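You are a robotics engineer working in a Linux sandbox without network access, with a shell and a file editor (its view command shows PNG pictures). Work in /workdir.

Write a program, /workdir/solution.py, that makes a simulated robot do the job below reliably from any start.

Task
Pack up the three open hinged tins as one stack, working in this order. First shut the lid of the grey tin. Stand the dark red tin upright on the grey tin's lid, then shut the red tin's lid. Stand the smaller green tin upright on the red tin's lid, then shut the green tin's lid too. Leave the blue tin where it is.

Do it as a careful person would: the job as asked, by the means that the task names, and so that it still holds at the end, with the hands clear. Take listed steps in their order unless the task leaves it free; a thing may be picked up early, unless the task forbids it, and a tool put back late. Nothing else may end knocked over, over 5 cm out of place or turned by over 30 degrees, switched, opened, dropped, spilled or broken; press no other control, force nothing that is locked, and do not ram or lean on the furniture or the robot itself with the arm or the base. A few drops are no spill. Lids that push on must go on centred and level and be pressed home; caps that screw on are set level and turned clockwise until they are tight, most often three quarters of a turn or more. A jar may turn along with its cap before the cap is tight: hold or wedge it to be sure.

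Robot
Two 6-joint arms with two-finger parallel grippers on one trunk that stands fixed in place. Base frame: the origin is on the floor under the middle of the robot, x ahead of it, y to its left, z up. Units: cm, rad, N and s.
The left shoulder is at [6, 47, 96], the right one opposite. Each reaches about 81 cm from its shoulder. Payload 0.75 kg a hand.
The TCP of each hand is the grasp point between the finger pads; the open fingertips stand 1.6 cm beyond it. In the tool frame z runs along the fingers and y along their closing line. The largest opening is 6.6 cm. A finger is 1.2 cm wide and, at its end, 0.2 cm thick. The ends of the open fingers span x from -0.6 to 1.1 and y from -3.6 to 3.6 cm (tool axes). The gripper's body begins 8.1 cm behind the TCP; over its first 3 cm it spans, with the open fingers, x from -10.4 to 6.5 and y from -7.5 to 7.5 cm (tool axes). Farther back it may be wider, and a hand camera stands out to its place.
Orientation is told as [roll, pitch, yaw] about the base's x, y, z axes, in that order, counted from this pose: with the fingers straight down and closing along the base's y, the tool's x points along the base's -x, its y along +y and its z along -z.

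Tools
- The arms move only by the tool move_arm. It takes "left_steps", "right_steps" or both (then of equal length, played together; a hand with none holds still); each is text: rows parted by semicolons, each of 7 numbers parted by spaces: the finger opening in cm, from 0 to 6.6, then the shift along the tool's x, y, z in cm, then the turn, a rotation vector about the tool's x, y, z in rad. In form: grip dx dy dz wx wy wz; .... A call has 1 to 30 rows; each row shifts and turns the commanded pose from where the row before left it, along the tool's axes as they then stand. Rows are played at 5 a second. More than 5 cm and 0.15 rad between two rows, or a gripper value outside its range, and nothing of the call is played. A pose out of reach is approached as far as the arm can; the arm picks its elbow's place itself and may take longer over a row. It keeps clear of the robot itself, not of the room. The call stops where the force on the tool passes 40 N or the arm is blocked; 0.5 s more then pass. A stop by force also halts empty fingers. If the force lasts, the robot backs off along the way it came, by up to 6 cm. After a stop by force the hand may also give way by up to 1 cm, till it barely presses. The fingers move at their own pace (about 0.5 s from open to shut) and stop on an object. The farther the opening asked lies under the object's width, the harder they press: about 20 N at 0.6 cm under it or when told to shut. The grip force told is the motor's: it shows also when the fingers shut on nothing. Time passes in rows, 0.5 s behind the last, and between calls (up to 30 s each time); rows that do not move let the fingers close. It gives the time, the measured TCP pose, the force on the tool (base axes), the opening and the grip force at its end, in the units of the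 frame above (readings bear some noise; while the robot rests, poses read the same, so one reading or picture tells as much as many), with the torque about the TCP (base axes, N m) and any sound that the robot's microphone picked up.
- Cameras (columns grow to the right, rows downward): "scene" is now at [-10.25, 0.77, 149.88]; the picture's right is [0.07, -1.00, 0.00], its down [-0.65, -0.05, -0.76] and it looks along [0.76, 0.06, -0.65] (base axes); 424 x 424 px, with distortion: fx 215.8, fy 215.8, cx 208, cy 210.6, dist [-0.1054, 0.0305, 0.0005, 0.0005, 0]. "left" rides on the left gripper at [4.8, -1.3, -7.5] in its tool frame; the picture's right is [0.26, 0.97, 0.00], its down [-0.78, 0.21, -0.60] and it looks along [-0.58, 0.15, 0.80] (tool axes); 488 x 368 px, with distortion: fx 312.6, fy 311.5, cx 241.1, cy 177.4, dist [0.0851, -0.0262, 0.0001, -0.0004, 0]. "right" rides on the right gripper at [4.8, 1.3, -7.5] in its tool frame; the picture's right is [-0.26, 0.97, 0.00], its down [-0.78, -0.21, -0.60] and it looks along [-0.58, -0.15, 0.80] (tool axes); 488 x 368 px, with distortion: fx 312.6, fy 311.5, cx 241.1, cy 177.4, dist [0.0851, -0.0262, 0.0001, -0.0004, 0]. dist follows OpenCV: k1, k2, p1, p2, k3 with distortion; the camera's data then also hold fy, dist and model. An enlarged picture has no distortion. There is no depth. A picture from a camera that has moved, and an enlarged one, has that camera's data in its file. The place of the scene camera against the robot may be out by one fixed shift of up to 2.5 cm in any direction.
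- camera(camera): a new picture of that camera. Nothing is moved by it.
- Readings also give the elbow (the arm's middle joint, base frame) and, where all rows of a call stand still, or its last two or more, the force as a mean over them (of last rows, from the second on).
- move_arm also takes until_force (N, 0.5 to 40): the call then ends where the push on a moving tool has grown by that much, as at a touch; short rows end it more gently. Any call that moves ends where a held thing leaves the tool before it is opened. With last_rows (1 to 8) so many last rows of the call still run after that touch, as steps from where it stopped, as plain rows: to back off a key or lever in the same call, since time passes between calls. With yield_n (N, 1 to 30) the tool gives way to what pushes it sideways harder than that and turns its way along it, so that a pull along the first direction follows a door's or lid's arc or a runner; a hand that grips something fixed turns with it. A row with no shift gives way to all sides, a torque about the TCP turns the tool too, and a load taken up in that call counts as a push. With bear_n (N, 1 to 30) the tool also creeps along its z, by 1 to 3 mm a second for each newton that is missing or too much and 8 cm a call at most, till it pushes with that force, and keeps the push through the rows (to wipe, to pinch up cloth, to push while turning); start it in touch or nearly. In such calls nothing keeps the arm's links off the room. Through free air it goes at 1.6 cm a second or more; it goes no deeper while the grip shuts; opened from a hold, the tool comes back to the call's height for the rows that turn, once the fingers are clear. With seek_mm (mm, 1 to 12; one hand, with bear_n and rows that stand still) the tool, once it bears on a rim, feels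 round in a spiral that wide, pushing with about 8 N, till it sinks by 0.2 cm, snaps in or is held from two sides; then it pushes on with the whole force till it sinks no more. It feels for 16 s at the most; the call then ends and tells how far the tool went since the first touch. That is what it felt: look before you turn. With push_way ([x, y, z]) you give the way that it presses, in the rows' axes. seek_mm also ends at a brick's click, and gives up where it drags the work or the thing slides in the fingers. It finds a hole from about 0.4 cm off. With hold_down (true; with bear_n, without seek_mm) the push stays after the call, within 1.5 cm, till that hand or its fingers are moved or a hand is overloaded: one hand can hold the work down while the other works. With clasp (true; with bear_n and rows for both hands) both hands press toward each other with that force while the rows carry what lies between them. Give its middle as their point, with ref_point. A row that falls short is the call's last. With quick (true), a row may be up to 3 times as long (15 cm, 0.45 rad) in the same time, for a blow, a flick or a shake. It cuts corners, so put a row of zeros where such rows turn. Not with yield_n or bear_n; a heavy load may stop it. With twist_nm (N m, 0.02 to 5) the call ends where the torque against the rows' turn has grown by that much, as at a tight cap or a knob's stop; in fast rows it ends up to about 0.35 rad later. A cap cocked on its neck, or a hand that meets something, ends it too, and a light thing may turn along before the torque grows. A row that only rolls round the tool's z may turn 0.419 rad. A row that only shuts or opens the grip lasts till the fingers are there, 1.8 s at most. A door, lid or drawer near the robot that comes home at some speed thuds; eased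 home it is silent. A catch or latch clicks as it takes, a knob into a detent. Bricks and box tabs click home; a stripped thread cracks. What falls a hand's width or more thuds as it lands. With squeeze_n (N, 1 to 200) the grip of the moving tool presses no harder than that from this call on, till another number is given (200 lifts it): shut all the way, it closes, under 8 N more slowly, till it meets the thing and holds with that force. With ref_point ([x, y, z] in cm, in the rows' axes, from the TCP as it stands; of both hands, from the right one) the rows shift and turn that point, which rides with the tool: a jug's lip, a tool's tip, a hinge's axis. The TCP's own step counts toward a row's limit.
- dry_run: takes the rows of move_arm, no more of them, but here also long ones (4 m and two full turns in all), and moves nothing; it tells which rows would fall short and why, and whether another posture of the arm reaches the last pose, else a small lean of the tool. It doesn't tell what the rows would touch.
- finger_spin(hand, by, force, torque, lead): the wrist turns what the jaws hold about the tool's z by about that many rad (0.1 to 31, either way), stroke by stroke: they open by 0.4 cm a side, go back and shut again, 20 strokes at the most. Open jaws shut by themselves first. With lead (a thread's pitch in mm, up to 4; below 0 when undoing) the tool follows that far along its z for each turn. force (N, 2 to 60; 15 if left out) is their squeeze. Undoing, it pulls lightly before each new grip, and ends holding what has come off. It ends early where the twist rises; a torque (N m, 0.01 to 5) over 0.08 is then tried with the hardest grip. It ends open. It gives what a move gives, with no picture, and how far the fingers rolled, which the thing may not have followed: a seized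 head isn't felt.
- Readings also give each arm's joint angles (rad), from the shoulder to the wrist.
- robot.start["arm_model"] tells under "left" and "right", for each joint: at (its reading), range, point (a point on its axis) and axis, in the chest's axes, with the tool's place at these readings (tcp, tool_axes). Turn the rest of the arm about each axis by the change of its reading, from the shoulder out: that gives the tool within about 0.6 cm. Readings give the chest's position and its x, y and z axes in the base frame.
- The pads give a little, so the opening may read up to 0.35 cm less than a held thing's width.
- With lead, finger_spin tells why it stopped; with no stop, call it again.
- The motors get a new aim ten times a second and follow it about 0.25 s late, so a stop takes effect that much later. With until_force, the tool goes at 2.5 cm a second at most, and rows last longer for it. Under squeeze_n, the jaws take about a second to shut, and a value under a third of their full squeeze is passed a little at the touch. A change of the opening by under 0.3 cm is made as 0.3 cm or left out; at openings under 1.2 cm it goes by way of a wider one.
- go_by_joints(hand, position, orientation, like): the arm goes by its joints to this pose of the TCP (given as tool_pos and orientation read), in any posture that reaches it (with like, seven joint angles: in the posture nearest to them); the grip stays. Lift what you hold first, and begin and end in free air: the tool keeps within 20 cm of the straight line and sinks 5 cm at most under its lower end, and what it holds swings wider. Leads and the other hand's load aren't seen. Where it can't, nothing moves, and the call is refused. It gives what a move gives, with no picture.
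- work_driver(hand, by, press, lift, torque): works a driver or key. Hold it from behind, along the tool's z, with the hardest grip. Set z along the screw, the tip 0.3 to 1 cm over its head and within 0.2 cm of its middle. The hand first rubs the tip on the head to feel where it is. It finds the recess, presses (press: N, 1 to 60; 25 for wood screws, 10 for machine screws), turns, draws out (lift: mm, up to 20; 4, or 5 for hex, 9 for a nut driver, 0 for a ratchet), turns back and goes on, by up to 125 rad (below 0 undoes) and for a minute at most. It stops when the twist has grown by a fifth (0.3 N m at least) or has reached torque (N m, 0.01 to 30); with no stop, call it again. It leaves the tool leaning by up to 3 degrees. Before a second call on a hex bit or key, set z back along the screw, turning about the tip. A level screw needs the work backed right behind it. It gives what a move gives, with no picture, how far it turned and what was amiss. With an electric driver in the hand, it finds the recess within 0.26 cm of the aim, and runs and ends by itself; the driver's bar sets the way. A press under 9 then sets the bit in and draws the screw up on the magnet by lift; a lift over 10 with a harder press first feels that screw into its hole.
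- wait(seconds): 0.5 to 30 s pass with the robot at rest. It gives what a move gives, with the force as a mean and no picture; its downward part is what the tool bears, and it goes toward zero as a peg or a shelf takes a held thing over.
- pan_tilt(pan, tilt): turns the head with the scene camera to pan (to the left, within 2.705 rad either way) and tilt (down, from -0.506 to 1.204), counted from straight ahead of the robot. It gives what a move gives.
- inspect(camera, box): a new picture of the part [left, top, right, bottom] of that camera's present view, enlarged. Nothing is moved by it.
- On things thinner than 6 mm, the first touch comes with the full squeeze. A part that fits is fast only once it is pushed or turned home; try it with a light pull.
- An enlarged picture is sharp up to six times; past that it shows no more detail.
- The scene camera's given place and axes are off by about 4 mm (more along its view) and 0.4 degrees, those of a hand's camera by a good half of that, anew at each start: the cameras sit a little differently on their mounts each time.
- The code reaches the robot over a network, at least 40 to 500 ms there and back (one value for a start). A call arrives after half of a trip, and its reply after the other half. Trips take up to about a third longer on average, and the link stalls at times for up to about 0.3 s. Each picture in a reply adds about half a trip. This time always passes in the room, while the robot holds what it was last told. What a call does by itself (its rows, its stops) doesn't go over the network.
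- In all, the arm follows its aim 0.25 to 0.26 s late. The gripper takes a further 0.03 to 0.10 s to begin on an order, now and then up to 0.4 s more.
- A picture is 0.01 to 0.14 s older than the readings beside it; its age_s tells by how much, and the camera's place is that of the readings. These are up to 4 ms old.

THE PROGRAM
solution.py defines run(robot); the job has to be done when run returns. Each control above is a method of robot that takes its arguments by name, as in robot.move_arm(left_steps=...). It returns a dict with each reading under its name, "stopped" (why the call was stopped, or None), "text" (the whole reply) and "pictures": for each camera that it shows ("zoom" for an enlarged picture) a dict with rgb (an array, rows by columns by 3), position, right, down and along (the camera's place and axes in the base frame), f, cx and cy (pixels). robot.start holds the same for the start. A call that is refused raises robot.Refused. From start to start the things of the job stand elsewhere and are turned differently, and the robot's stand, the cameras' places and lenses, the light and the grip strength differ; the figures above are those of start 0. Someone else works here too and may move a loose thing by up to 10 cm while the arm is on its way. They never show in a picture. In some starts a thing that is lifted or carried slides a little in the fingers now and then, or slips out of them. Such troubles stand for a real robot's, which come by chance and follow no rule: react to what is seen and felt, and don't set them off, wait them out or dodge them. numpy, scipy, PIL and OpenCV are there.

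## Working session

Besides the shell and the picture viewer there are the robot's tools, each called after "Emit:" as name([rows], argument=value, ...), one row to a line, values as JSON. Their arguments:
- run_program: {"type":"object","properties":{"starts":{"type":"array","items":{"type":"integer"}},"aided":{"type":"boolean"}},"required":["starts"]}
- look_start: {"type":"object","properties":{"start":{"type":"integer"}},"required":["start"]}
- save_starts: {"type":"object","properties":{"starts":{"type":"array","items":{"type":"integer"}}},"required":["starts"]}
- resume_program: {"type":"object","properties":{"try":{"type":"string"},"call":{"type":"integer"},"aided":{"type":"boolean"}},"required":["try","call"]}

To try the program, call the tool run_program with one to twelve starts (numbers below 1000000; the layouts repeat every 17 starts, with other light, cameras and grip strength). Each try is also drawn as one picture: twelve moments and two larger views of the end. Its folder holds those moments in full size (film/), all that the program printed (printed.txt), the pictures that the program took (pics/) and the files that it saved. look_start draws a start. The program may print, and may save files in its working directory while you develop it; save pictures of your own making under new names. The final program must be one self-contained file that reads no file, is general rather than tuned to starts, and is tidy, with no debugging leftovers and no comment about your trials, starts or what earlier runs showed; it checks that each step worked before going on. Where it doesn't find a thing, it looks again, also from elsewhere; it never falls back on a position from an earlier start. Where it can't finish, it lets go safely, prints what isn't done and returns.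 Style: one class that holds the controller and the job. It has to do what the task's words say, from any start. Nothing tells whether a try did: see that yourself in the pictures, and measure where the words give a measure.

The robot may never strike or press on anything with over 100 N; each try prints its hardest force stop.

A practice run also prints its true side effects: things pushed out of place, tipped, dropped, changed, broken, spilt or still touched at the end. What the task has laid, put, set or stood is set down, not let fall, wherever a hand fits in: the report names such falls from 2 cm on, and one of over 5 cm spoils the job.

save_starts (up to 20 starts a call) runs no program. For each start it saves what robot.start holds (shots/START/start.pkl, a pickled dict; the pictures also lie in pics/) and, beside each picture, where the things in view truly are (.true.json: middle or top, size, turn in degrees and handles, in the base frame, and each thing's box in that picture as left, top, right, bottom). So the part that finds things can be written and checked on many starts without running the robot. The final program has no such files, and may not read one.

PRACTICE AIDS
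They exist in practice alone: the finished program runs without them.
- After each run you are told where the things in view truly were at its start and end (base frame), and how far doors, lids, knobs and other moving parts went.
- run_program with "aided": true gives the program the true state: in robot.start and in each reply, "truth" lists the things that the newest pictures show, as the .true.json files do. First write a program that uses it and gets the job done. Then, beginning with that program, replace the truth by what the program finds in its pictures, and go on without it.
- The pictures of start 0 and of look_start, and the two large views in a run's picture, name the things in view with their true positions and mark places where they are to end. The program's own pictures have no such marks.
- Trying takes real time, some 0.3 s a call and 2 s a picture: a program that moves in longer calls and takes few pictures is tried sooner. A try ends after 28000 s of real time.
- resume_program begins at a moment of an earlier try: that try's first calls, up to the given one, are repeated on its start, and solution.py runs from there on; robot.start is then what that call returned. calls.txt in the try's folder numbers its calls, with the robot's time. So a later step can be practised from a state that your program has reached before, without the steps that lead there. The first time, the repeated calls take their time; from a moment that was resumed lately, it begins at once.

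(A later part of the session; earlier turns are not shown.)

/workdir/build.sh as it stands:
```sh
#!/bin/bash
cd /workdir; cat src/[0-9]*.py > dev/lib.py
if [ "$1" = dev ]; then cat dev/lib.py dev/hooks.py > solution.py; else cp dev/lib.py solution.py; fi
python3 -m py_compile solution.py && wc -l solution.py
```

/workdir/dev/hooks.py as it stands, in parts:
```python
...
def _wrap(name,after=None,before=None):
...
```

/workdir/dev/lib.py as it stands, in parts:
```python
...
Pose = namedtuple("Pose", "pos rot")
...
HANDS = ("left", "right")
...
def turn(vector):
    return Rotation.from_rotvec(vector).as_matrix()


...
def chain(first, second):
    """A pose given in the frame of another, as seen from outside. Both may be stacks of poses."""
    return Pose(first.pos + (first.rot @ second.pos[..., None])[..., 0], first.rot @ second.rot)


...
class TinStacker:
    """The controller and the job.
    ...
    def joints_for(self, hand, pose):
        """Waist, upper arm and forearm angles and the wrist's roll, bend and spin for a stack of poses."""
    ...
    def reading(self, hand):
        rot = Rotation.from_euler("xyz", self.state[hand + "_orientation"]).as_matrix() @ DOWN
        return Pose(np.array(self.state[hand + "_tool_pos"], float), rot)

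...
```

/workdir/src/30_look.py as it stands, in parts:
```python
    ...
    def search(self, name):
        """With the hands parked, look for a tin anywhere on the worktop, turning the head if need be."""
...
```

```bash
cd /workdir && cat > dev/pushstat.py <<'E'
import re,sys,glob,numpy as np
np.set_printoptions(precision=1,suppress=True,linewidth=200)
for pat in sys.argv[1:]:
  for f in sorted(glob.glob(f'/workdir/runs/{pat}_*/log.txt')):
    L=open(f).read().split('\n'); out=[]
    for i,l in enumerate(L):
        if 'SHUT' in l:
            name=l.split()[2]; errs=[]; j=i+1; on=False
            while j<len(L) and 'track' not in L[j]:
                if 'jaws' in L[j]: on=True
                m=re.search(r'mv (.) \[(.*?)\] err \[(.*?)\] \S+ F (\d+)',L[j])
                if m and on: errs.append((tuple(map(float,m[2].split())),np.array(m[3].split(),float),int(m[4]),m[1]))
                j+=1
            if not errs: continue
            k=0
            while k<len(errs) and errs[k][0]==errs[0][0]: k+=1
            print(f.split('/')[-2][4:].ljust(12),name.ljust(5),errs[0][3],'near',np.array([e[1][2] for e in errs[:k]]),'z',np.array([e[1][2] for e in errs[k:k+10]]),'Fmax',max(e[2] for e in errs))
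E
python3 dev/pushstat.py 023 029; sed -n 25,50p runs/029_start75256/calls.txt | cut -c1-200
```

```text
start142855  grey  l near [-0.1] z [-0.  -0.  -1.2 -0.1  1.2  0.   0.1  0.6 -0.1  0.2] Fmax 22
start142855  red   l near [-0.2] z [ 0.   0.  -0.8 -0.4  1.1  0.1  0.7 -0.  -0.   0.1] Fmax 23
start142855  green l near [-0.2] z [-0.   0.1 -0.8 -0.5  1.2 -0.1  0.7  0.1  0.1 -0.3] Fmax 22
start149030  grey  l near [-0.5 -0.3 -0. ] z [ 0.4  0.  -1.2  0.1  1.1  0.  -0.   0.8 -0.  -0. ] Fmax 21
start149030  red   l near [-0.3 -0.1] z [-0.1 -0.  -0.8 -0.3  1.1 -0.1  0.2  0.6 -0.  -0. ] Fmax 20
start149030  green l near [-0.6 -0.1] z [ 0.1 -0.  -1.1  0.   1.1  0.   0.7 -0.   0.1 -0.3] Fmax 23
start186478  grey  l near [-1.2 -0.6  0.1] z [ 0.3  1.   0.7  0.3 -0.7  0.1  0.5 -0.1  0.1  0. ] Fmax 20
start186478  red   l near [-0.9 -0.5 -0.2] z [ 0.5  1.   0.6 -0.1 -0.5 -0.   0.6 -0.   0.1  0. ] Fmax 17
start186478  green l near [-0.7 -0.2] z [ 0.7  0.  -0.2 -0.4  0.6 -0.1  0.6 -0.   0.  -0.1] Fmax 18
start187184  grey  r near [-0.7 -1.2 -0.1] z [ 1.6  0.1 -0.4 -0.2  0.6 -0.1  0.   0.2  0.5  0. ] Fmax 21
start187184  red   r near [-0.2] z [ 0.2 -0.1 -1.1 -0.9  2.   0.   0.5  0.1 -0.   0. ] Fmax 23
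start187184  green l near [-0.1] z [ 0.  -0.1 -1.3 -0.5  1.9 -0.   0.3  0.4 -0.9 -0.3] Fmax 28
start235053  grey  l near [-0.1] z [ 0.   0.  -0.8 -0.3  0.9  0.   0.2  0.3  0.2 -0.1] Fmax 22
start235053  red   l near [-0.1 -0.1] z [ 0.1 -0.1 -0.8 -0.5  1.4 -0.1  0.1  0.7 -0.1 -0. ] Fmax 24
start235053  green l near [-0.1] z [ 0.2 -0.1 -1.1 -0.3  1.4  0.1  0.5  0.1 -0.2  0. ] Fmax 24
start241758  grey  l near [-0.2] z [ 0.1  0.  -1.4 -0.1  1.6 -0.1 -0.   0.5 -0.   0.2] Fmax 18
start241758  red   l near [-0.3  0. ] z [-0.1 -0.  -1.3 -0.1  1.4  0.1  0.2  0.3 -0.1  0.1] Fmax 19
start241758  green l near [-0.] z [ 0.1 -0.1 -1.6  0.1  1.4  0.2  0.5 -0.1  0.  -0.1] Fmax 21
start324009  grey  l near [-0.6 -0.2] z [ 0.2 -0.1 -1.2  0.1  1.3 -0.1  0.2  0.6 -0.  -0.1] Fmax 20
start324009  red   l near [-0.5 -0. ] z [-0.  -0.  -1.  -0.   1.1 -0.1  0.2  0.5  0.  -0.2] Fmax 19
start324009  green l near [-0.6  0.1] z [-0.  -0.1 -1.1  0.1  1.   0.1  0.7 -0.1 -0.4 -0.3] Fmax 22
start3681    grey  r near [-0.1] z [-0.1  0.1 -1.6  0.   1.6 -0.1  0.1  0.5 -0.  -0.1] Fmax 22
start3681    red   r near [-0.4  0.1] z [-0.  -0.  -1.4 -0.1  1.4  0.   0.2  0.4 -0.1 -0.4] Fmax 20
start3681    green r near [0.] z [-0.1  0.1 -1.4 -0.   1.3  0.1  0.5 -0.   0.  -0.6] Fmax 20
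start7628    grey  l near [-0.5  0. ] z [ 0.  -0.  -1.3  0.1  1.2  0.1  0.1  0.6 -0.2 -0.1] Fmax 24
start7628    red   l near [-0.4 -0.1] z [-0.   0.1 -0.9 -0.3  1.3  0.1  0.1  0.6  0.1 -0.2] Fmax 22
start7628    green l near [-0.1] z [ 0.   0.  -1.4 -0.   1.3  0.   0.4  0.4 -0.7 -0.4] Fmax 25
start863581  grey  l near [-0.3  0.1] z [ 0.   0.  -1.3 -0.2  1.4  0.1  0.1  0.7 -0.   0.4] Fmax 22
start863581  red   l near [-0.4 -0.6 -0.5] z [ 1.2  0.1 -1.1 -0.3  1.3  0.1  0.6  0.   0.1  0.2] Fmax 21
start863581  green l near [-0.2 -0.7 -0.6] z [ 1.3  0.2 -0.4 -0.9  1.   0.4  0.6  0.1 -0.   0.1] Fmax 20
start972552  grey  l near [0.] z [-0.1  0.  -1.7  0.1  1.7 -0.1 -0.   0.5 -0.5  0.4] Fmax 22
start972552  red   l near [-0.3 -0. ] z [-0.1 -0.1 -1.5  0.1  1.4  0.   0.5  0.   0.2 -0.1] Fmax 22
start972552  green l near [-0.1] z [-0.   0.  -1.2 -0.2  1.6 -0.   0.6  0.1 -0.1 -0.2] Fmax 20
start973668  grey  r near [0.1] z [ 0.  -0.  -0.5  0.   0.5 -0.2  0.7 -0.  -0.   0. ] Fmax 22
start973668  red   l near [-0.1] z [-0.1  0.3  0.  -0.1  0.  -0.   0.5  0.  -0.   0.4] Fmax 15
start973668  green l near [-0.5 -0.5 -0.1] z [ 0.2  0.9  0.1  0.5 -0.5  0.1  0.4 -0.   0.   0.3] Fmax 17
start223280  grey  r near [-1.6 -0.2] z [-0.2  0.2  0.3  1.1  0.3 -0.   0.2  0.2  0.1  0. ] Fmax 20
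start223280  red   l near [-1.  -0.1] z [-0.3  1.1  0.7 -0.  -0.3 -0.2  0.5  0.1 -0.1  0.2] Fmax 18
start223280  green l near [-1.2  0. ] z [ 0.2  0.6  0.5 -0.4  0.2 -0.3  0.6 -0.  -0.1 -0.1] Fmax 19
start347022  grey  l near [-0.3 -0. ] z [ 0.1 -0.1 -1.4  0.1  1.5  0.1 -0.   0.5 -0.   0. ] Fmax 19
start347022  red   l near [-0.4  0. ] z [ 0.   0.  -1.4  0.   1.4 -0.1  0.1  0.3  0.1 -0. ] Fmax 18
start347022  green l near [-0.3  0.1] z [ 0.  -0.1 -1.4  0.2  1.3  0.   0.6  0.  -0.9 -0.4] Fmax 22
start351135  grey  l near [-0.5 -0.1] z [-0.1  1.2  0.5  0.1 -0.5 -0.   0.5 -0.1  0.1 -0. ] Fmax 19
start351135  red   l near [-1.  -0.2] z [ 0.8 -0.1 -0.1 -0.4  0.7 -0.1  0.7  0.1 -0.1  0.1] Fmax 17
start351135  green l near [-0.2 -0.3 -0.4] z [ 0.4 -0.  -0.  -0.8 -0.1  1.   0.7 -0.   0.  -0.1] Fmax 19
start378158  grey  r near [-0.2] z [-0.1  0.2  0.1  0.4 -0.6 -0.   0.5  0.   0.1 -0.1] Fmax 21
start378158  red   l near [-0.5 -0.5 -0.4] z [-0.   0.7  0.7  0.3 -0.2 -0.2  0.4  0.  -0.   0.3] Fmax 18
start378158  green l near [-0.8 -0.6  0.1] z [-0.   1.   0.2  0.2 -0.4  0.   0.5 -0.   0.   0. ] Fmax 17
start397604  grey  l near [-0.4 -0.1] z [ 0.2  0.  -0.9 -0.4  1.4  0.1  0.   0.3  0.3  0.1] Fmax 22
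start397604  red   l near [-0.6 -0. ] z [ 0.1 -0.1 -0.9 -0.2  1.2 -0.1  0.1  0.7 -0.  -0. ] Fmax 21
start397604  green l near [-0.6  0. ] z [ 0.1 -0.1 -1.1  0.1  1.   0.1  0.8 -0.1  0.   0. ] Fmax 23
start602453  grey  l near [-0.3  0. ] z [ 0.  -0.1 -1.1  0.1  1.2  0.1  0.   0.4  0.1 -0. ] Fmax 20
start602453  red   l near [-0.6 -0.1] z [ 0.1  0.1 -1.   0.1  0.9 -0.   0.6 -0.1  0.   0.2] Fmax 20
start602453  green l near [-0.7  0.1] z [-0.2  0.  -0.7 -0.   0.7  0.1  0.8 -0.1 -0.7 -0. ] Fmax 21
start75256   grey  r near [-1.4 -0.4 -0. ] z [ 1.7  1.9  1.7  3.2 -0.3] Fmax 36
start75256   grey  r near [-0.8 -0.9  0.1] z [ 2.   1.8  0.9 -2.1 -0.6  0.1  0.   0.3  0.2 -0.1] Fmax 22
start756877  grey  l near [-0.5  0. ] z [-0.1  0.1 -1.1 -0.   1.1 -0.   0.1  0.6  0.  -0.1] Fmax 19
start756877  red   l near [-0.5 -0. ] z [ 0.1 -0.1 -0.7 -0.2  0.8  0.   0.3  0.4  0.   0. ] Fmax 19
start756877  green l near [-0.6 -0.1] z [ 0.1 -0.  -1.   0.1  0.8  0.1  0.7 -0.1 -0.1 -0.2] Fmax 21
start777584  grey  l near [-0.3 -0.1] z [-0.   0.  -1.3  0.1  1.1  0.1  0.   0.7 -0.   0. ] Fmax 23
start777584  red   l near [-0.4  0. ] z [-0.   0.1 -0.5 -0.7  1.1 -0.   0.2  0.6  0.1 -0.2] Fmax 22
start777584  green l near [-0.3  0. ] z [-0.   0.  -0.8 -0.4  1.2 -0.   0.8 -0.1 -0.1  0.2] Fmax 22
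start790131  grey  l near [-0.4  0.1] z [ 0.   0.7  0.7  0.7 -0.6 -0.   0.4  0.1 -0.  -0. ] Fmax 20
start790131  red   l near [-0.8  0.2] z [ 0.1 -0.  -0.1 -0.6  0.1  0.6  0.6  0.  -0.1  0. ] Fmax 18
start790131  green l near [-0.5 -0.2] z [ 0.4 -0.  -0.1 -0.5  0.2  0.5  0.5  0.   0.  -0.2] Fmax 17
start913623  grey  r near [-0.3 -0.1] z [ 0.1  0.1 -1.6 -0.   1.6 -0.1  0.   0.5 -0.  -0. ] Fmax 22
start913623  red   r near [ 0.2 -0. ] z [-0.1 -0.  -1.4 -0.1  1.5 -0.   0.4  0.1  0.  -0.1] Fmax 20
start913623  green r near [0.2 0.1] z [-0.  -0.  -1.3 -0.1  1.4 -0.1  0.6 -0.  -0.1 -0.2] Fmax 19
start977802  grey  l near [-0.1  0.1] z [-0.  -0.  -1.3 -0.2  1.4 -0.   0.   0.4  0.2 -0.1] Fmax 20
start977802  red   l near [-0.3  0.1] z [-0.1 -0.  -1.2 -0.1  1.5  0.   0.5 -0.1  0.  -0. ] Fmax 19
start977802  green l near [-0.1] z [ 0.  -0.1 -1.3  0.1  1.2  0.   0.5  0.1 -0.3 -0.6] Fmax 21
25 24.3 s inspect
26 25.1 s inspect
27 25.8 s inspect
28 26.5 s inspect
29 31.0 s move_arm
30 31.2 s inspect
31 33.1 s move_arm
32 33.3 s inspect
33 35.1 s move_arm
34 35.3 s inspect
35 37.2 s move_arm
36 38.9 s move_arm
37 40.2 s move_arm
38 41.3 s move_arm
39 43.5 s move_arm
40 45.4 s move_arm
41 47.1 s move_arm
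42 49.2 s move_arm
43 50.9 s move_arm
44 55.7 s move_arm
45 57.4 s move_arm
46 57.6 s inspect
47 58.3 s inspect
48 59.0 s inspect
49 59.7 s inspect
50 64.0 s move_arm
```

```bash
cd /workdir
cat >> dev/hooks.py <<'E'

_MOVES=[]
def _mv(s,r,control,**k):
    if control=='move_arm':
        _MOVES.append(dict(k=k,r={a:b for a,b in r.items() if a not in('pictures','truth')},held=bool(s.held)))
_wrap('call',_mv)
_run0=run
def run(robot):
    _MOVES.append({a:b for a,b in robot.start.items() if a not in('pictures','truth')})
    try: _run0(robot)
    finally: pickle.dump(_MOVES,open('moves.pkl','wb'))
E
./build.sh dev
```

```text
1333 solution.py
```

Emit:
run_program(starts=[75256,187184,863581,973668])

```text
start 75256: the program ran to its end; ended at 400 s after 293 calls; force stops 2, the hardest at 40 N; side effects: none; picture: runs/030_start75256/film.png
truly, at the start (base frame, cm): pocket change tin lid middle [46.7, 0.1, 101.4], turned to 108.0 degrees (shut 0.0, open 108.0); mending tin middle [51.0, 18.1, 94.2], turned 90.0 degrees; mending tin lid middle [44.7, 18.1, 101.4], turned to 108.0 degrees (shut 0.0, open 108.0); plant label tin middle [60.3, -21.8, 94.7], turned 33.0 degrees; plant label tin lid middle [57.3, -17.1, 101.9], turned to 108.0 degrees (shut 0.0, open 108.0); pan cabinet drawer middle [48.5, 49.0, 77.0], slid to 0.0 (shut 0.0, open 39.2)
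truly, at the end (base frame, cm): pocket change tin lid middle [57.8, -0.8, 97.3], turned to -0.0 degrees (shut 0.0, open 108.0); mending tin middle [58.1, -1.2, 100.5], turned 102.0 degrees; mending tin lid middle [58.3, -1.2, 103.6], turned to -0.0 degrees (shut 0.0, open 108.0); plant label tin middle [58.3, -1.3, 107.3], turned 101.0 degrees; plant label tin lid middle [58.5, -1.2, 110.9], turned to -0.0 degrees (shut 0.0, open 108.0)
truly, parts that move: pocket change tin lid turns from 0 (shut) to 108 (open) degrees: 108 at the start, -0 to 108 on the way, -0 at the end; mending tin lid turns from 0 (shut) to 108 (open) degrees: 108 at the start, -0 to 108 on the way, -0 at the end; plant label tin lid turns from 0 (shut) to 108 (open) degrees: 108 at the start, -0 to 108 on the way, -0 at the end; pan cabinet drawer slides from 0 (shut) to 392 (open) mm: 0 at the start, 0 to 0 on the way, 0 at the end; food box cabinet drawer slides from 0 (shut) to 392 (open) mm: 0 at the start, 0 to 0 on the way, 0 at the end; flower bulb tin lid turns from 0 (shut) to 108 (open) degrees: -0 at the start, -0 to -0 on the way, -0 at the end
Setback: the right arm was stopped: stopped in row 6 (right hand): the force on the tool passed its limit at 40 N (the readings are from after the stop); the commanded pose is now the measured one
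Setback: the right arm was stopped: stopped in row 6 (right hand): the force on the tool passed its limit at 40 N (the readings are from after the stop); the commanded pose is now the measured one
The three tins are stacked and shut.

start 187184: the program ran to its end; ended at 374 s after 237 calls; force stops 0; side effects: none; picture: runs/030_start187184/film.png
truly, at the start (base frame, cm): pocket change tin lid middle [46.7, 0.1, 101.4], turned to 108.0 degrees (shut 0.0, open 108.0); mending tin middle [51.0, 18.1, 94.2], turned 90.0 degrees; mending tin lid middle [44.7, 18.1, 101.4], turned to 108.0 degrees (shut 0.0, open 108.0); plant label tin middle [60.3, -21.8, 94.7], turned 33.0 degrees; plant label tin lid middle [57.3, -17.1, 101.9], turned to 108.0 degrees (shut 0.0, open 108.0); pan cabinet drawer middle [48.5, 49.0, 77.0], slid to 0.0 (shut 0.0, open 39.2)
truly, at the end (base frame, cm): pocket change tin lid middle [53.2, 0.1, 97.3], turned to -0.0 degrees (shut 0.0, open 108.0); mending tin middle [53.3, -0.1, 100.5], turned 89.0 degrees; mending tin lid middle [53.5, -0.1, 103.6], turned to -0.0 degrees (shut 0.0, open 108.0); plant label tin middle [53.8, 0.1, 107.3], turned 89.0 degrees; plant label tin lid middle [54.0, 0.1, 110.9], turned to -0.0 degrees (shut 0.0, open 108.0)
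truly, parts that move: pocket change tin lid turns from 0 (shut) to 108 (open) degrees: 108 at the start, -0 to 108 on the way, -0 at the end; mending tin lid turns from 0 (shut) to 108 (open) degrees: 108 at the start, -0 to 108 on the way, -0 at the end; plant label tin lid turns from 0 (shut) to 108 (open) degrees: 108 at the start, -0 to 108 on the way, -0 at the end; pan cabinet drawer slides from 0 (shut) to 392 (open) mm: 0 at the start, 0 to 0 on the way, 0 at the end; food box cabinet drawer slides from 0 (shut) to 392 (open) mm: 0 at the start, 0 to 0 on the way, 0 at the end; flower bulb tin lid turns from 0 (shut) to 108 (open) degrees: -0 at the start, -0 to -0 on the way, -0 at the end
The three tins are stacked and shut.

start 863581: the program ran to its end; ended at 263 s after 208 calls; force stops 0; side effects: none; picture: runs/030_start863581/film.png
truly, at the start (base frame, cm): pocket change tin lid middle [40.4, 5.0, 101.4], turned to 108.0 degrees (shut 0.0, open 108.0); mending tin middle [44.7, 23.0, 94.2], turned 90.0 degrees; mending tin lid middle [38.4, 23.0, 101.4], turned to 108.0 degrees (shut 0.0, open 108.0); plant label tin middle [45.5, -23.4, 94.7], turned 92.0 degrees; plant label tin lid middle [39.9, -23.6, 101.9], turned to 108.0 degrees (shut 0.0, open 108.0); thread spool middle [46.0, 18.1, 93.6], turned 97.0 degrees; pan cabinet drawer middle [48.5, 39.0, 77.0], slid to 0.0 (shut 0.0, open 39.2)
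truly, at the end (base frame, cm): pocket change tin lid middle [46.9, 5.0, 97.3], turned to -0.0 degrees (shut 0.0, open 108.0); mending tin middle [47.3, 4.7, 100.5], turned 90.0 degrees; mending tin lid middle [47.5, 4.7, 103.6], turned to -0.0 degrees (shut 0.0, open 108.0); plant label tin middle [48.3, 5.1, 107.3], turned 90.0 degrees; plant label tin lid middle [48.5, 5.1, 110.9], turned to -0.0 degrees (shut 0.0, open 108.0)
truly, parts that move: pocket change tin lid turns from 0 (shut) to 108 (open) degrees: 108 at the start, -0 to 108 on the way, -0 at the end; mending tin lid turns from 0 (shut) to 108 (open) degrees: 108 at the start, -0 to 108 on the way, -0 at the end; plant label tin lid turns from 0 (shut) to 108 (open) degrees: 108 at the start, -0 to 108 on the way, -0 at the end; pan cabinet drawer slides from 0 (shut) to 392 (open) mm: 0 at the start, 0 to 0 on the way, 0 at the end; food box cabinet drawer slides from 0 (shut) to 392 (open) mm: 0 at the start, 0 to 0 on the way, 0 at the end; flower bulb tin lid turns from 0 (shut) to 108 (open) degrees: -0 at the start, -0 to -0 on the way, -0 at the end
The three tins are stacked and shut.

start 973668: the program ran to its end; ended at 281 s after 236 calls; force stops 0; side effects: none; picture: runs/030_start973668/film.png
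truly, at the start (base frame, cm): pocket change tin lid middle [28.5, 5.0, 101.4], turned to 108.0 degrees (shut 0.0, open 108.0); mending tin middle [32.8, 23.0, 94.2], turned 90.0 degrees; mending tin lid middle [26.5, 23.0, 101.4], turned to 108.0 degrees (shut 0.0, open 108.0); plant label tin middle [43.7, -21.3, 94.7], turned 54.0 degrees; plant label tin lid middle [39.1, -18.0, 101.9], turned to 108.0 degrees (shut 0.0, open 108.0); thread spool middle [34.1, 18.1, 93.6], turned 97.0 degrees; pan cabinet drawer middle [48.5, 39.0, 77.0], slid to 0.0 (shut 0.0, open 39.2)
truly, at the end (base frame, cm): pocket change tin lid middle [35.0, 5.0, 97.3], turned to -0.0 degrees (shut 0.0, open 108.0); mending tin middle [35.1, 5.0, 100.5], turned 89.0 degrees; mending tin lid middle [35.2, 5.0, 103.6], turned to -0.0 degrees (shut 0.0, open 108.0); plant label tin middle [36.0, 5.6, 107.3], turned 89.0 degrees; plant label tin lid middle [36.2, 5.6, 110.9], turned to -0.0 degrees (shut 0.0, open 108.0)
truly, parts that move: pocket change tin lid turns from 0 (shut) to 108 (open) degrees: 108 at the start, -0 to 108 on the way, -0 at the end; mending tin lid turns from 0 (shut) to 108 (open) degrees: 108 at the start, -0 to 108 on the way, -0 at the end; plant label tin lid turns from 0 (shut) to 108 (open) degrees: 108 at the start, -0 to 108 on the way, -0 at the end; pan cabinet drawer slides from 0 (shut) to 392 (open) mm: 0 at the start, 0 to 0 on the way, 0 at the end; flower bulb tin lid turns from 0 (shut) to 108 (open) degrees: -0 at the start, -0 to -0 on the way, -0 at the end; food box cabinet drawer slides from 0 (shut) to 392 (open) mm: 0 at the start, 0 to 0 on the way, 0 at the end
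The three tins are stacked and shut.
```

```bash
cd /workdir && cat > dev/jt.py <<'E'
import sys,pickle,numpy as np
sys.path.insert(0,'/workdir/dev')
from lib import *
np.set_printoptions(precision=1,suppress=True,linewidth=220)
class R: pass
def load(run):
    M=pickle.load(open(f'/workdir/runs/{run}/moves.pkl','rb'))
    r=R(); r.start=dict(M[0],pictures={}); s=TinStacker(r)
    def q(h,p):
        j=s.joints_for(h,p).copy(); j[2]-=j[1]; return j
    cmd={h:s.reading(h) for h in HANDS}; out={h:[] for h in HANDS}
    for m in M[1:]:
        k=m['k']; h='left' if 'left_steps' in k else 'right'
        rows=np.array([r.split() for r in k[h+'_steps'].split(';')],float)
        before=q(h,s.reading(h)); cb=q(h,cmd[h])
        p=cmd[h]; path=[]
        for row in rows: p=chain(p,Pose(row[1:4],turn(row[4:]))); path.append(q(h,p))
        s.state.update(m['r'])
        if m['r']['stopped']: p=s.reading(h)
        if 'bear_n' in k:
            p=Pose(p.pos+(s.reading(h).pos-out[h][-1]['pos']),p.rot)
        cmd[h]=p
        out[h].append(dict(t=m['r']['time_s'],q0=before,q=q(h,s.reading(h)),c0=cb,c=q(h,p),path=np.array(path),n=len(rows),pos=s.reading(h).pos,cpos=p.pos,bear='bear_n' in k,stop=bool(m['r']['stopped']),held=m['held'],F=np.array(m['r'][h+'_force']),J=np.array(m['r'][h+'_joint angles']),text=m['r']['text']))
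    return s,out
if __name__=='__main__':
    s,out=load(sys.argv[1]); h=sys.argv[2]
    for o in out[h][int(sys.argv[3]):int(sys.argv[4])]:
        print('%6.1f %2d'%(o['t'],o['n']),'dq',' '.join('%6.0f'%v for v in 1e3*(o['q']-o['q0'])),' | lag',' '.join('%5.0f'%v for v in 1e3*(o['c']-o['q'])),' |',o['cpos']-o['pos'],'B'*o['bear']+'S'*o['stop']+'H'*o['held'])
E
python3 dev/jt.py 030_start75256 right 0 48
```

```text
  20.5  9 dq    724    402   -417    -15    -88     36  | lag    -1     8   -21     9     8    -4  | [0.1 0.2 0.3] 
  23.8  9 dq   -712   -416    360     20    156    -26  | lag   -14   -16     3     3    11    -9  | [-0.6 -0.3  0.3] 
  30.7 16 dq   1087    499     94  -1180   -869   1468  | lag     2    -2   -12     2    -9     1  | [-0.   0.4  0.5] 
  32.8  5 dq    158    138    -31   -190   -161    233  | lag     6    -0   -16     8    -5    -7  | [-0.3  0.5  0.5] 
  35.0  4 dq    -51     88    -57    -26    -59     14  | lag    -2    -4   -11    10    -6    -4  | [0.1 0.2 0.5] 
  37.0  3 dq     -1      3     -8      7     -1     -7  | lag    -1    -7    -4     3    -6     3  | [-0.   0.1  0.5] 
  38.8  5 dq    -70      3     21    -16    -61     -3  | lag    -1   -40     9     4    -4    -1  | [-0.2 -0.4  1.9] 
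  40.1  3 dq     -1    -26     11     -1      1     -9  | lag     1   -47     9     5    -2     3  | [-0.3 -0.5  2.2] 
  41.0  1 dq      0    -10      6     -2     -1      3  | lag     2   -45     4     8     1     6  | [-0.4 -0.4  2.2] 
  43.1  7 dq    -62      2    -85     52    -37    -86  | lag    -4    -3    -7     2   -15     6  | [0.1 0.1 0.5] 
  45.0  6 dq    -55     57    -79    -10    -50    -35  | lag     5    19    -1    27   -11    -4  | [-0.3  0.6 -1.5] 
  46.8  5 dq     45    -11     25     13     25     10  | lag    -2    23    25    21   -10    10  | [-0.1 -0.  -2.7] 
  48.7  6 dq      9    -13     55   -113     -9    114  | lag   -13    61    35    65    -9    -5  | [ 0.3 -0.6 -5.9] 
  50.6  8 dq    -28     21    -54     62    -27    -80  | lag     0     0     0     0     0     0  | [0. 0. 0.] S
  55.5 20 dq  -1089   -770    121   1413   1249  -1671  | lag    44    -8    -6   -17    10    43  | [-0.3  0.7  0.3] 
  57.2  3 dq     -1     -3      3      5      0      1  | lag    45    -4    -9   -23     9    42  | [-0.2  0.6  0.3] 
  64.0 15 dq   1034    521     57  -1166   -899   1448  | lag     1    28   -10    -7     3    -3  | [ 0.3  0.4 -0.9] 
  66.3  6 dq    197    117     21   -227   -192    282  | lag    -4    27   -15    -5    -8     1  | [ 0.4  0.5 -0.8] 
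  68.2  4 dq    -58     91    -59    -44    -73     37  | lag    -5    26   -23    -1    -2    -4  | [ 0.5  0.4 -0.5] 
  70.3  3 dq     -1      4     -5     -3     -4      1  | lag    -4    22   -18     2     2    -5  | [ 0.4  0.3 -0.5] 
  71.9  4 dq    -64      2     -3     -7    -49    -22  | lag    -2     4   -16    13     5   -15  | [0.2 0.  0.3] 
  72.8  1 dq     -0      0     -0     15     -1    -14  | lag    -1   -15   -14    10     9   -10  | [ 0.1 -0.2  1.3] 
  74.1  3 dq      2    -16      1      1      8      3  | lag    -1   -17   -13     6     4    -9  | [ 0.1 -0.1  1.4] 
  76.2  7 dq    -56     18   -117     67    -37   -108  | lag    -7    21   -16    -1    -9    -7  | [ 0.5  0.3 -0.5] 
  78.2  6 dq    -45     67    -88      6    -40    -49  | lag    -3    40    -9    20    -7   -14  | [ 0.3  0.4 -2.3] 
  79.9  5 dq     29    -24     53    -16      8     32  | lag    -2    46     5    30     3    -9  | [ 0.2  0.1 -3.4] 
  81.8  6 dq      9     -6     28    -64      7     71  | lag    -7    76    32    36    -3    15  | [ 0.2 -0.3 -6.3] 
  83.7  7 dq    -28     33    -63     40    -30    -60  | lag     0     0     0     0     0     0  | [0. 0. 0.] S
  88.5 20 dq  -1012   -807    167   1397   1311  -1606  | lag    37    -4    -2   -21     1    25  | [-0.1  0.4  0.2] 
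  90.2  3 dq     -3     -4      3      4      4     -2  | lag    40     0    -5   -25    -3    27  | [0.1 0.4 0.1] 
  97.0 15 dq    978    507     84  -1183   -956   1431  | lag    -1    31    -4   -15   -12     3  | [ 0.5  0.6 -1.1] 
  99.3  6 dq    185    124     11   -227   -215    282  | lag    -4    24     3   -20   -13    11  | [ 0.3  0.3 -1.2] 
 101.2  4 dq    -54     87    -44    -54    -63     39  | lag    -6    27   -16   -10    -5     4  | [ 0.5  0.3 -0.8] 
 102.3  1 dq     -2      4    -15      5     -0      0  | lag    -7    25   -17    -4     2    -2  | [ 0.6  0.2 -0.7] 
 104.4  3 dq     -0      1     -4      1      4     -3  | lag    -6    23   -12    -5    -3     0  | [ 0.5  0.2 -0.8] 
 105.9  4 dq    -60      1     -7      7    -51    -27  | lag    -5    19   -18    -1    -0   -12  | [ 0.5  0.2 -0.4] 
 106.8  1 dq     -0      1     -9     13      1    -18  | lag    -4    14   -14    -8    -1    -7  | [ 0.4  0.2 -0.1] 
 108.7  6 dq    -52     56   -132     71    -38   -125  | lag    -3    25   -20    -6     1    -2  | [ 0.5  0.3 -0.6] 
 110.5  5 dq    -31     61    -86     40    -23    -51  | lag    -3    31   -29     2     5   -12  | [ 0.6  0.3 -0.7] 
 112.0  4 dq     16     -0     42    -17     12     31  | lag     3    -6   -10   -10    10    -1  | [0.  0.  0.9] 
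 113.3  3 dq     10     -7     52    -81     -1     99  | lag     1   -17    -3   -13     7     4  | [-0.  -0.1  1.4] 
 115.4  7 dq    -46     25   -148    107    -19   -151  | lag    -3    26   -22    -1    -3    -9  | [ 0.5  0.3 -0.7] 
 117.5  7 dq    -25    100    -88     31    -28    -43  | lag    -4    27   -25     3     2   -13  | [ 0.5  0.2 -0.8] 
 119.1  4 dq    -14     44    -21    -20    -13     23  | lag    -4    29   -29     2     0   -12  | [ 0.5  0.3 -0.7] 
 120.6  4 dq     -6     34     -8    -40    -15     46  | lag    -4    29   -26    -6    -1    -4  | [ 0.5  0.2 -0.7] 
 121.9  3 dq      0     17      4    -50     -6     61  | lag    -5    26    -9   -12    -2     0  | [ 0.4  0.  -1.3] 
 123.6  4 dq     -1     10     33    -52     -7     58  | lag    -3    21    -6   -10    -0    -2  | [ 0.3 -0.  -1.1] 
 125.1  4 dq     -0      0    -17     90      6   -105  | lag    -3    -7   -25    -1     7   -14  | [0.4 0.  1.6] 
```

```bash
cd /workdir && python3 dev/jt.py 030_start973668 left 0 62
```

```text
   9.7 13 dq  -1133    482   -548     10    -28      4  | lag    -0     2    -9   -12    -6     0  | [-0.1 -0.3  0.2] 
  13.5 13 dq   1126   -511    526    -30     81     -8  | lag    12   -13    -4     1    13     6  | [-0.5  0.3  0.4] 
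  66.7  8 dq   -439   -182    269     32   -351    333  | lag     4   -10     2    -8    -3    14  | [-0.2 -0.   0.2] 
  69.4  9 dq   -485    -41    219     21   -402    378  | lag     4     8     1   -14    -4    11  | [-0.  -0.2 -0.2] 
  71.1  3 dq     -7      3      1      4     -4     -3  | lag    11     5    -1   -17    -0    14  | [ 0.  -0.1 -0.1] 
  72.0  1 dq     62      3     13    -88    -39     46  | lag    23    10     2   -32    -2    25  | [ 0.2 -0.1 -0.3] 
  73.7  4 dq     20     57     75    -29   -129     32  | lag    10     9     0   -20     0    12  | [ 0.  -0.1 -0.2] 
  75.5  5 dq     -2     66     59     -2   -121      5  | lag     1     8    -1   -14    -2     5  | [-0.1 -0.2 -0.2] 
  77.2  3 dq      0      3      1      0     -6     -4  | lag     1     5    -2   -15     4     9  | [-0.2 -0.2 -0.1] 
  78.7  4 dq      1      1    -73     -0     93     -4  | lag     1    -7   -15    -8     7     4  | [-0.  -0.2  0.7] H
  79.5  1 dq     -2     -0    -13     10      8     -7  | lag     1   -20   -14   -12     3     6  | [-0.1 -0.1  1.2] H
  82.0  6 dq    -30     11   -247     23    209    -47  | lag     5     6   -16   -13     1     5  | [ 0.1 -0.3  0.4] H
  83.5  1 dq    -31     35    -26     17     -1    -34  | lag     8     4   -16   -15    -7    10  | [ 0.2 -0.3  0.6] H
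  84.7  3 dq    -59     97    -76     27    -28    -62  | lag     1     7   -21    -5    -6     3  | [ 0.2 -0.4  0.6] H
  86.1  4 dq    -60    109   -101     42    -10    -63  | lag     2     7   -24    -9    -0     1  | [ 0.2 -0.4  0.7] H
  87.3  3 dq    -44    114   -123     20      9    -51  | lag     4     2   -18    -9     4     4  | [ 0.1 -0.2  0.6] H
  88.5  3 dq    -34    111   -128     17     28    -35  | lag     4     1   -21    -8     6     6  | [ 0.1 -0.2  0.7] H
  89.7  3 dq    -14     75    -95      7     21    -13  | lag    -2     4   -25    -4     7     1  | [-0.  -0.3  0.7] H
  91.5  3 dq     -1      2     55      2    -47      0  | lag     5   -21    -6   -15    -4     6  | [-0.1  0.2  1.3] H
  92.4  1 dq      1     -6     12     -9     -9      0  | lag    12   -40    -1   -18    -5    12  | [-0.   0.6  2. ] H
  93.8  3 dq      8    -17      2     -6     -0      6  | lag    11   -43     3   -15    -7    11  | [-0.1  0.7  2. ] H
  98.1 17 dq      1    -17     79      1    -73     -2  | lag    11   -38    -7   -16     9    11  | [-0.1  0.7  2. ] BH
 100.0  3 dq      2     -1      1     -2     -0      4  | lag     9   -37    -8   -14    10     7  | [-0.1  0.6  2. ] 
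 101.7  5 dq      0     -0   -123     -1    113      5  | lag    10   -22   -21   -16    17     9  | [-0.1  0.5  1.7] 
 103.1  4 dq    -13     -9    -94      4    127     -5  | lag    10   -34   -32   -18    27    12  | [-0.3  0.9  2.5] 
 107.1 17 dq   1184   -403    270   -113    628   -426  | lag    27    -8   -20    -1    27    21  | [-0.6  0.6  0.7] 
 108.5  3 dq      6     -1      1      0      1      4  | lag    21    -7   -21    -1    26    17  | [-0.5  0.4  0.7] 
 113.4 11 dq  -1389    192     57    803   -409  -1217  | lag    -0    -3   -10    -2     3    13  | [-0.   0.   0.4] 
 115.5  6 dq   -340    205    -32    202   -130   -305  | lag     5    -3   -33   -11     1    23  | [ 0.  -0.2  1. ] 
 117.1  4 dq     80     37     18     -3   -115    -11  | lag     6   -12    -8   -12    -0    12  | [0.1 0.2 0.6] 
 118.0  1 dq      4      1     21      1     -5    -17  | lag     5   -22    -4   -10     3    17  | [0.1 0.4 0.9] 
 119.8  3 dq      1      0      3     -0     -2      1  | lag     4   -22    -7    -9     5    17  | [0.1 0.4 1. ] 
 121.2  4 dq     53     -2     25      2    -48     18  | lag     5   -38    -6   -11     1    24  | [0.1 0.6 1.6] 
 122.1  1 dq      3     -4      1     -1     -3     12  | lag     3   -50    -7   -10     2    18  | [-0.   0.8  2.2] 
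 122.9  1 dq     -0    -12      1      2     -1     -1  | lag     1   -50    -8   -11     3    13  | [-0.1  0.8  2.2] 
 124.7  6 dq     85     -6    -28    -18    -54     71  | lag     9   -36   -18   -17    -2    19  | [0.1 0.5 2. ] 
 126.4  5 dq     61      2    -26    -13    -48     39  | lag    10   -11   -17   -20    -2    24  | [0.2 0.2 0.9] 
 127.8  4 dq    -36     13      6      9     23    -26  | lag     3   -11    -9   -17    10    24  | [-0.   0.3  0.5] 
 129.4  5 dq     -5      6     65     18    -20    -48  | lag     0   -11    -6   -13     4    15  | [-0.1  0.1  0.5] 
 131.2  6 dq     66     27     -4      0    -61     26  | lag     8   -16   -11   -16    -8    18  | [0.1 0.1 0.9] 
 133.1  6 dq     76     17    -51    -23    -60     66  | lag     5    -9   -21   -22     6    24  | [0.  0.  0.9] 
 134.5  4 dq     19     21      7     12    -34    -18  | lag     8    -9    -7   -20     5    21  | [0.1 0.3 0.4] 
 136.1  5 dq     16     17     44     24    -34    -41  | lag     8   -10    -2   -17    -2    19  | [0.1 0.2 0.4] 
 137.3  3 dq      2     12     28     23    -23    -40  | lag     7   -13     4   -14    -8    17  | [0.1 0.2 0.3] 
 138.6  3 dq      0      2     27     40    -25    -42  | lag     3   -11     6   -31    -3    22  | [-0.2  0.3 -0.1] 
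 140.0  4 dq     -0      1    -38    -55     34     74  | lag     5   -30   -17   -24     7    30  | [0.  0.3 1.8] 
 141.2  3 dq      0     -3    -20      1      6     15  | lag     6   -47   -19   -18     9    23  | [0.  0.6 2.8] 
 142.8  5 dq    -55    -74    -49    -44    119     60  | lag     2   -47   -17   -21     7    23  | [-0.3  0.7  2.5] 
 146.5 15 dq   1377   -454    -36   -986    887   1397  | lag     9    -6   -32    -1    28     8  | [-0.4  0.2  1. ] 
 148.1  3 dq      3     -1     -0     -3      6      0  | lag     7    -5   -31     1    21     8  | [-0.3  0.2  1. ] 
 245.4 14 dq  -1655     70    156   1188   -494  -1455  | lag    -4    -4   -13    -5     0    11  | [-0.2  0.   0.5] 
 247.5  6 dq   -122    302   -115     88    -52   -118  | lag    -3    -5   -34   -10     9    17  | [-0.2  0.   1.1] 
 249.1  4 dq     83     29      4      0    -88    -28  | lag     7   -12   -11   -12    -4    18  | [0.2 0.2 0.7] 
 249.9  1 dq     10      0     16      0    -11     -2  | lag     8   -19    -6   -11    -6    20  | [0.2 0.4 0.8] 
 251.8  3 dq      1     -1      4      1     -2     -1  | lag     7   -18   -10   -11    -5    21  | [0.2 0.4 0.9] 
 253.2  4 dq     72     -1     32      2    -82      5  | lag     4   -24   -16   -11     5    22  | [0.1 0.6 1.4] 
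 254.1  1 dq     -1      0     -0      2     12      3  | lag     1   -31   -23   -11     4    20  | [-0.   0.6  1.9] 
 254.9  1 dq      0     -0     -7      0     -0     -1  | lag    -2   -38   -21   -11     3    19  | [-0.2  0.7  2.2] 
 256.8  6 dq     77     -2    -32    -15    -70     56  | lag     8   -33   -24   -16    -3    22  | [0.1 0.7 2. ] 
 258.4  5 dq     62     -0    -18    -11    -56     29  | lag     7   -17   -21   -15    -1    19  | [0.2 0.4 1.3] 
 259.8  4 dq    -43      1      2     14     39    -29  | lag     4   -12    -9   -17     5    24  | [0.  0.4 0.6] 
 261.5  5 dq     -4     11     70     17     -5    -58  | lag     1   -14    -3   -12    -6    20  | [-0.1  0.2  0.5] 
```

```bash
cd /workdir && cat > dev/jt2.py <<'E'
from jt import *
import glob
for run in sorted(glob.glob('/workdir/runs/%s_*'%sys.argv[1])):
    run=run.split('/')[-1]; s,out=load(run)
    for h in HANDS:
        way=np.zeros(6); lag=np.zeros(6); obs=[[] for _ in range(6)]
        for o in out[h]:
            dq=o['q']-o['q0']; dc=o['c']-o['c0']
            path=np.vstack([o['c0'],o['path']]); 
            big=np.abs(dq).max()>0.3 or o['bear'] or o['stop']
            lag+=dc-dq
            for j in range(6):
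                if o['stop'] or o['bear']: way[j]=0; lag[j]=0; continue
                if big:
                    p=path[:,j]; far=np.flatnonzero(np.abs(p-p[-1])>0.05)
                    way[j]=np.sign(p[-1]-p[far[-1]]) if len(far) else 0
                    if len(far) and (np.max(way[j]*(p[far[-1]:]-p[-1]))>0.003): way[j]=0
                    lag[j]=0
                elif abs(dq[j])>0.008:
                    if way[j] and np.sign(dq[j])!=way[j]: obs[j].append((lag[j]*np.sign(dq[j]),o['held'],np.hypot(*(o['pos']-s.links[h][0])[:2])))
                    way[j]=np.sign(dq[j]); lag[j]=0
        print(run,h,'medians',[int(1e3*np.median([x[0] for x in ob])) if ob else None for ob in obs],'mad',[int(1e3*np.median(np.abs(np.array([x[0] for x in ob])-np.median([x[0] for x in ob])))) if ob else None for ob in obs])
        for j in (1,2): print('    j',j,' '.join('%d%s(%d)'%(1e3*a,'H'*b,c) for a,b,c in obs[j]))
E
cd dev && python3 jt2.py 030
```

```text
030_start187184 left medians [3, 42, 23, 2, 8, 5] mad [0, 1, 3, 6, 3, 6]
    j 1 42H(47) 28H(51) 44(62) 44(63) 42(64)
    j 2 12H(61) 23(58) 25(63) 30(63) 9(66) 27(66) 23(64)
030_start187184 right medians [3, 46, 14, 5, 7, 4] mad [1, 2, 3, 3, 1, 2]
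    j 1 46(57) 37(61) 45(65) 43(63) 48H(58) 51H(54) 48H(58)
    j 2 17(58) 20(59) 14(60) 19(62) 12(65) 11(65) 8(62) 16(61) 13(62) 18(65) 14(65) 15(63) 13H(58) 6H(53) 28H(63) -4H(63) 25(59)
030_start75256 left medians [2, 42, 21, 10, 7, 0] mad [1, 7, 7, 6, 4, 4]
    j 1 45H(47) 39H(53) 30H(49) 67H(65)
    j 2 22(43) 18(47) 14H(66) 12H(66) 31(66) 21(62) 18(46) 60H(66) 49(62)
030_start75256 right medians [2, 42, 20, 1, 11, 9] mad [1, 5, 3, 7, 5, 4]
    j 1 43(58) 64(61) -4(60) 43(58) 38(60) -5(61) 41(68) 44(62) 44(64) 47(66) 35H(55) 41H(54) 28H(56) 48(64) 58(65) 34(66)
    j 2 19(58) 16(59) 26(60) 8(58) 14(61) 18(58) 19(63) 18(64) 23(68) 18(68) 20(65) 25(63) 22(64) 13(68) 21(68) 20(66) 22(51) 24H(55) 15H(53) 9H(55) 18(53) 23(64) 44(65) 38(68) 37(68) 7(66)
030_start863581 left medians [6, 39, 17, 4, 7, 7] mad [0, 3, 1, 5, 4, 5]
    j 1 42(53) 39(54) 38(57) 43H(40) 25H(44) 42(53) 45(57) 32(56) 44(54) 35(56) 36(56)
    j 2 18(50) 17(50) 17(53) 17(54) 13(58) 17(58) 18H(40) 11H(54) 21(50) 15(52) 12(54) 17(54) 19(58) 17(58) 10(51) 21(54) 28(54) 14(56) 16(58) 19(58)
030_start863581 right medians [None, 34, 19, 2, 10, 3] mad [None, 4, 3, 1, 0, 1]
    j 1 39H(40) 30H(43)
    j 2 15H(63) 16H(63) 26(63) 23(60)
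030_start973668 left medians [5, 38, 17, 6, 6, 4] mad [2, 3, 4, 3, 2, 2]
    j 1 47H(47) 38(45) 38(46) 34(48) 32(48)
    j 2 13H(30) 18H(47) 25(44) 12(46) 10(46) 14(49) 19(50) 22(50) 27(44) 7(46) 17(46) 21(48) 12(50) 17(50)
030_start973668 right medians [4, 37, 15, 5, 6, 7] mad [1, 3, 1, 1, 3, 1]
    j 1 42(59) 35(43) 30(43) 41H(44) 34(35) 28(37) 39H(40) 40(55)
    j 2 17(58) 13(59) 14(61) 15(61) 11(59) 15(43) 17H(44) 15H(44) 5(40) 28(55)
```

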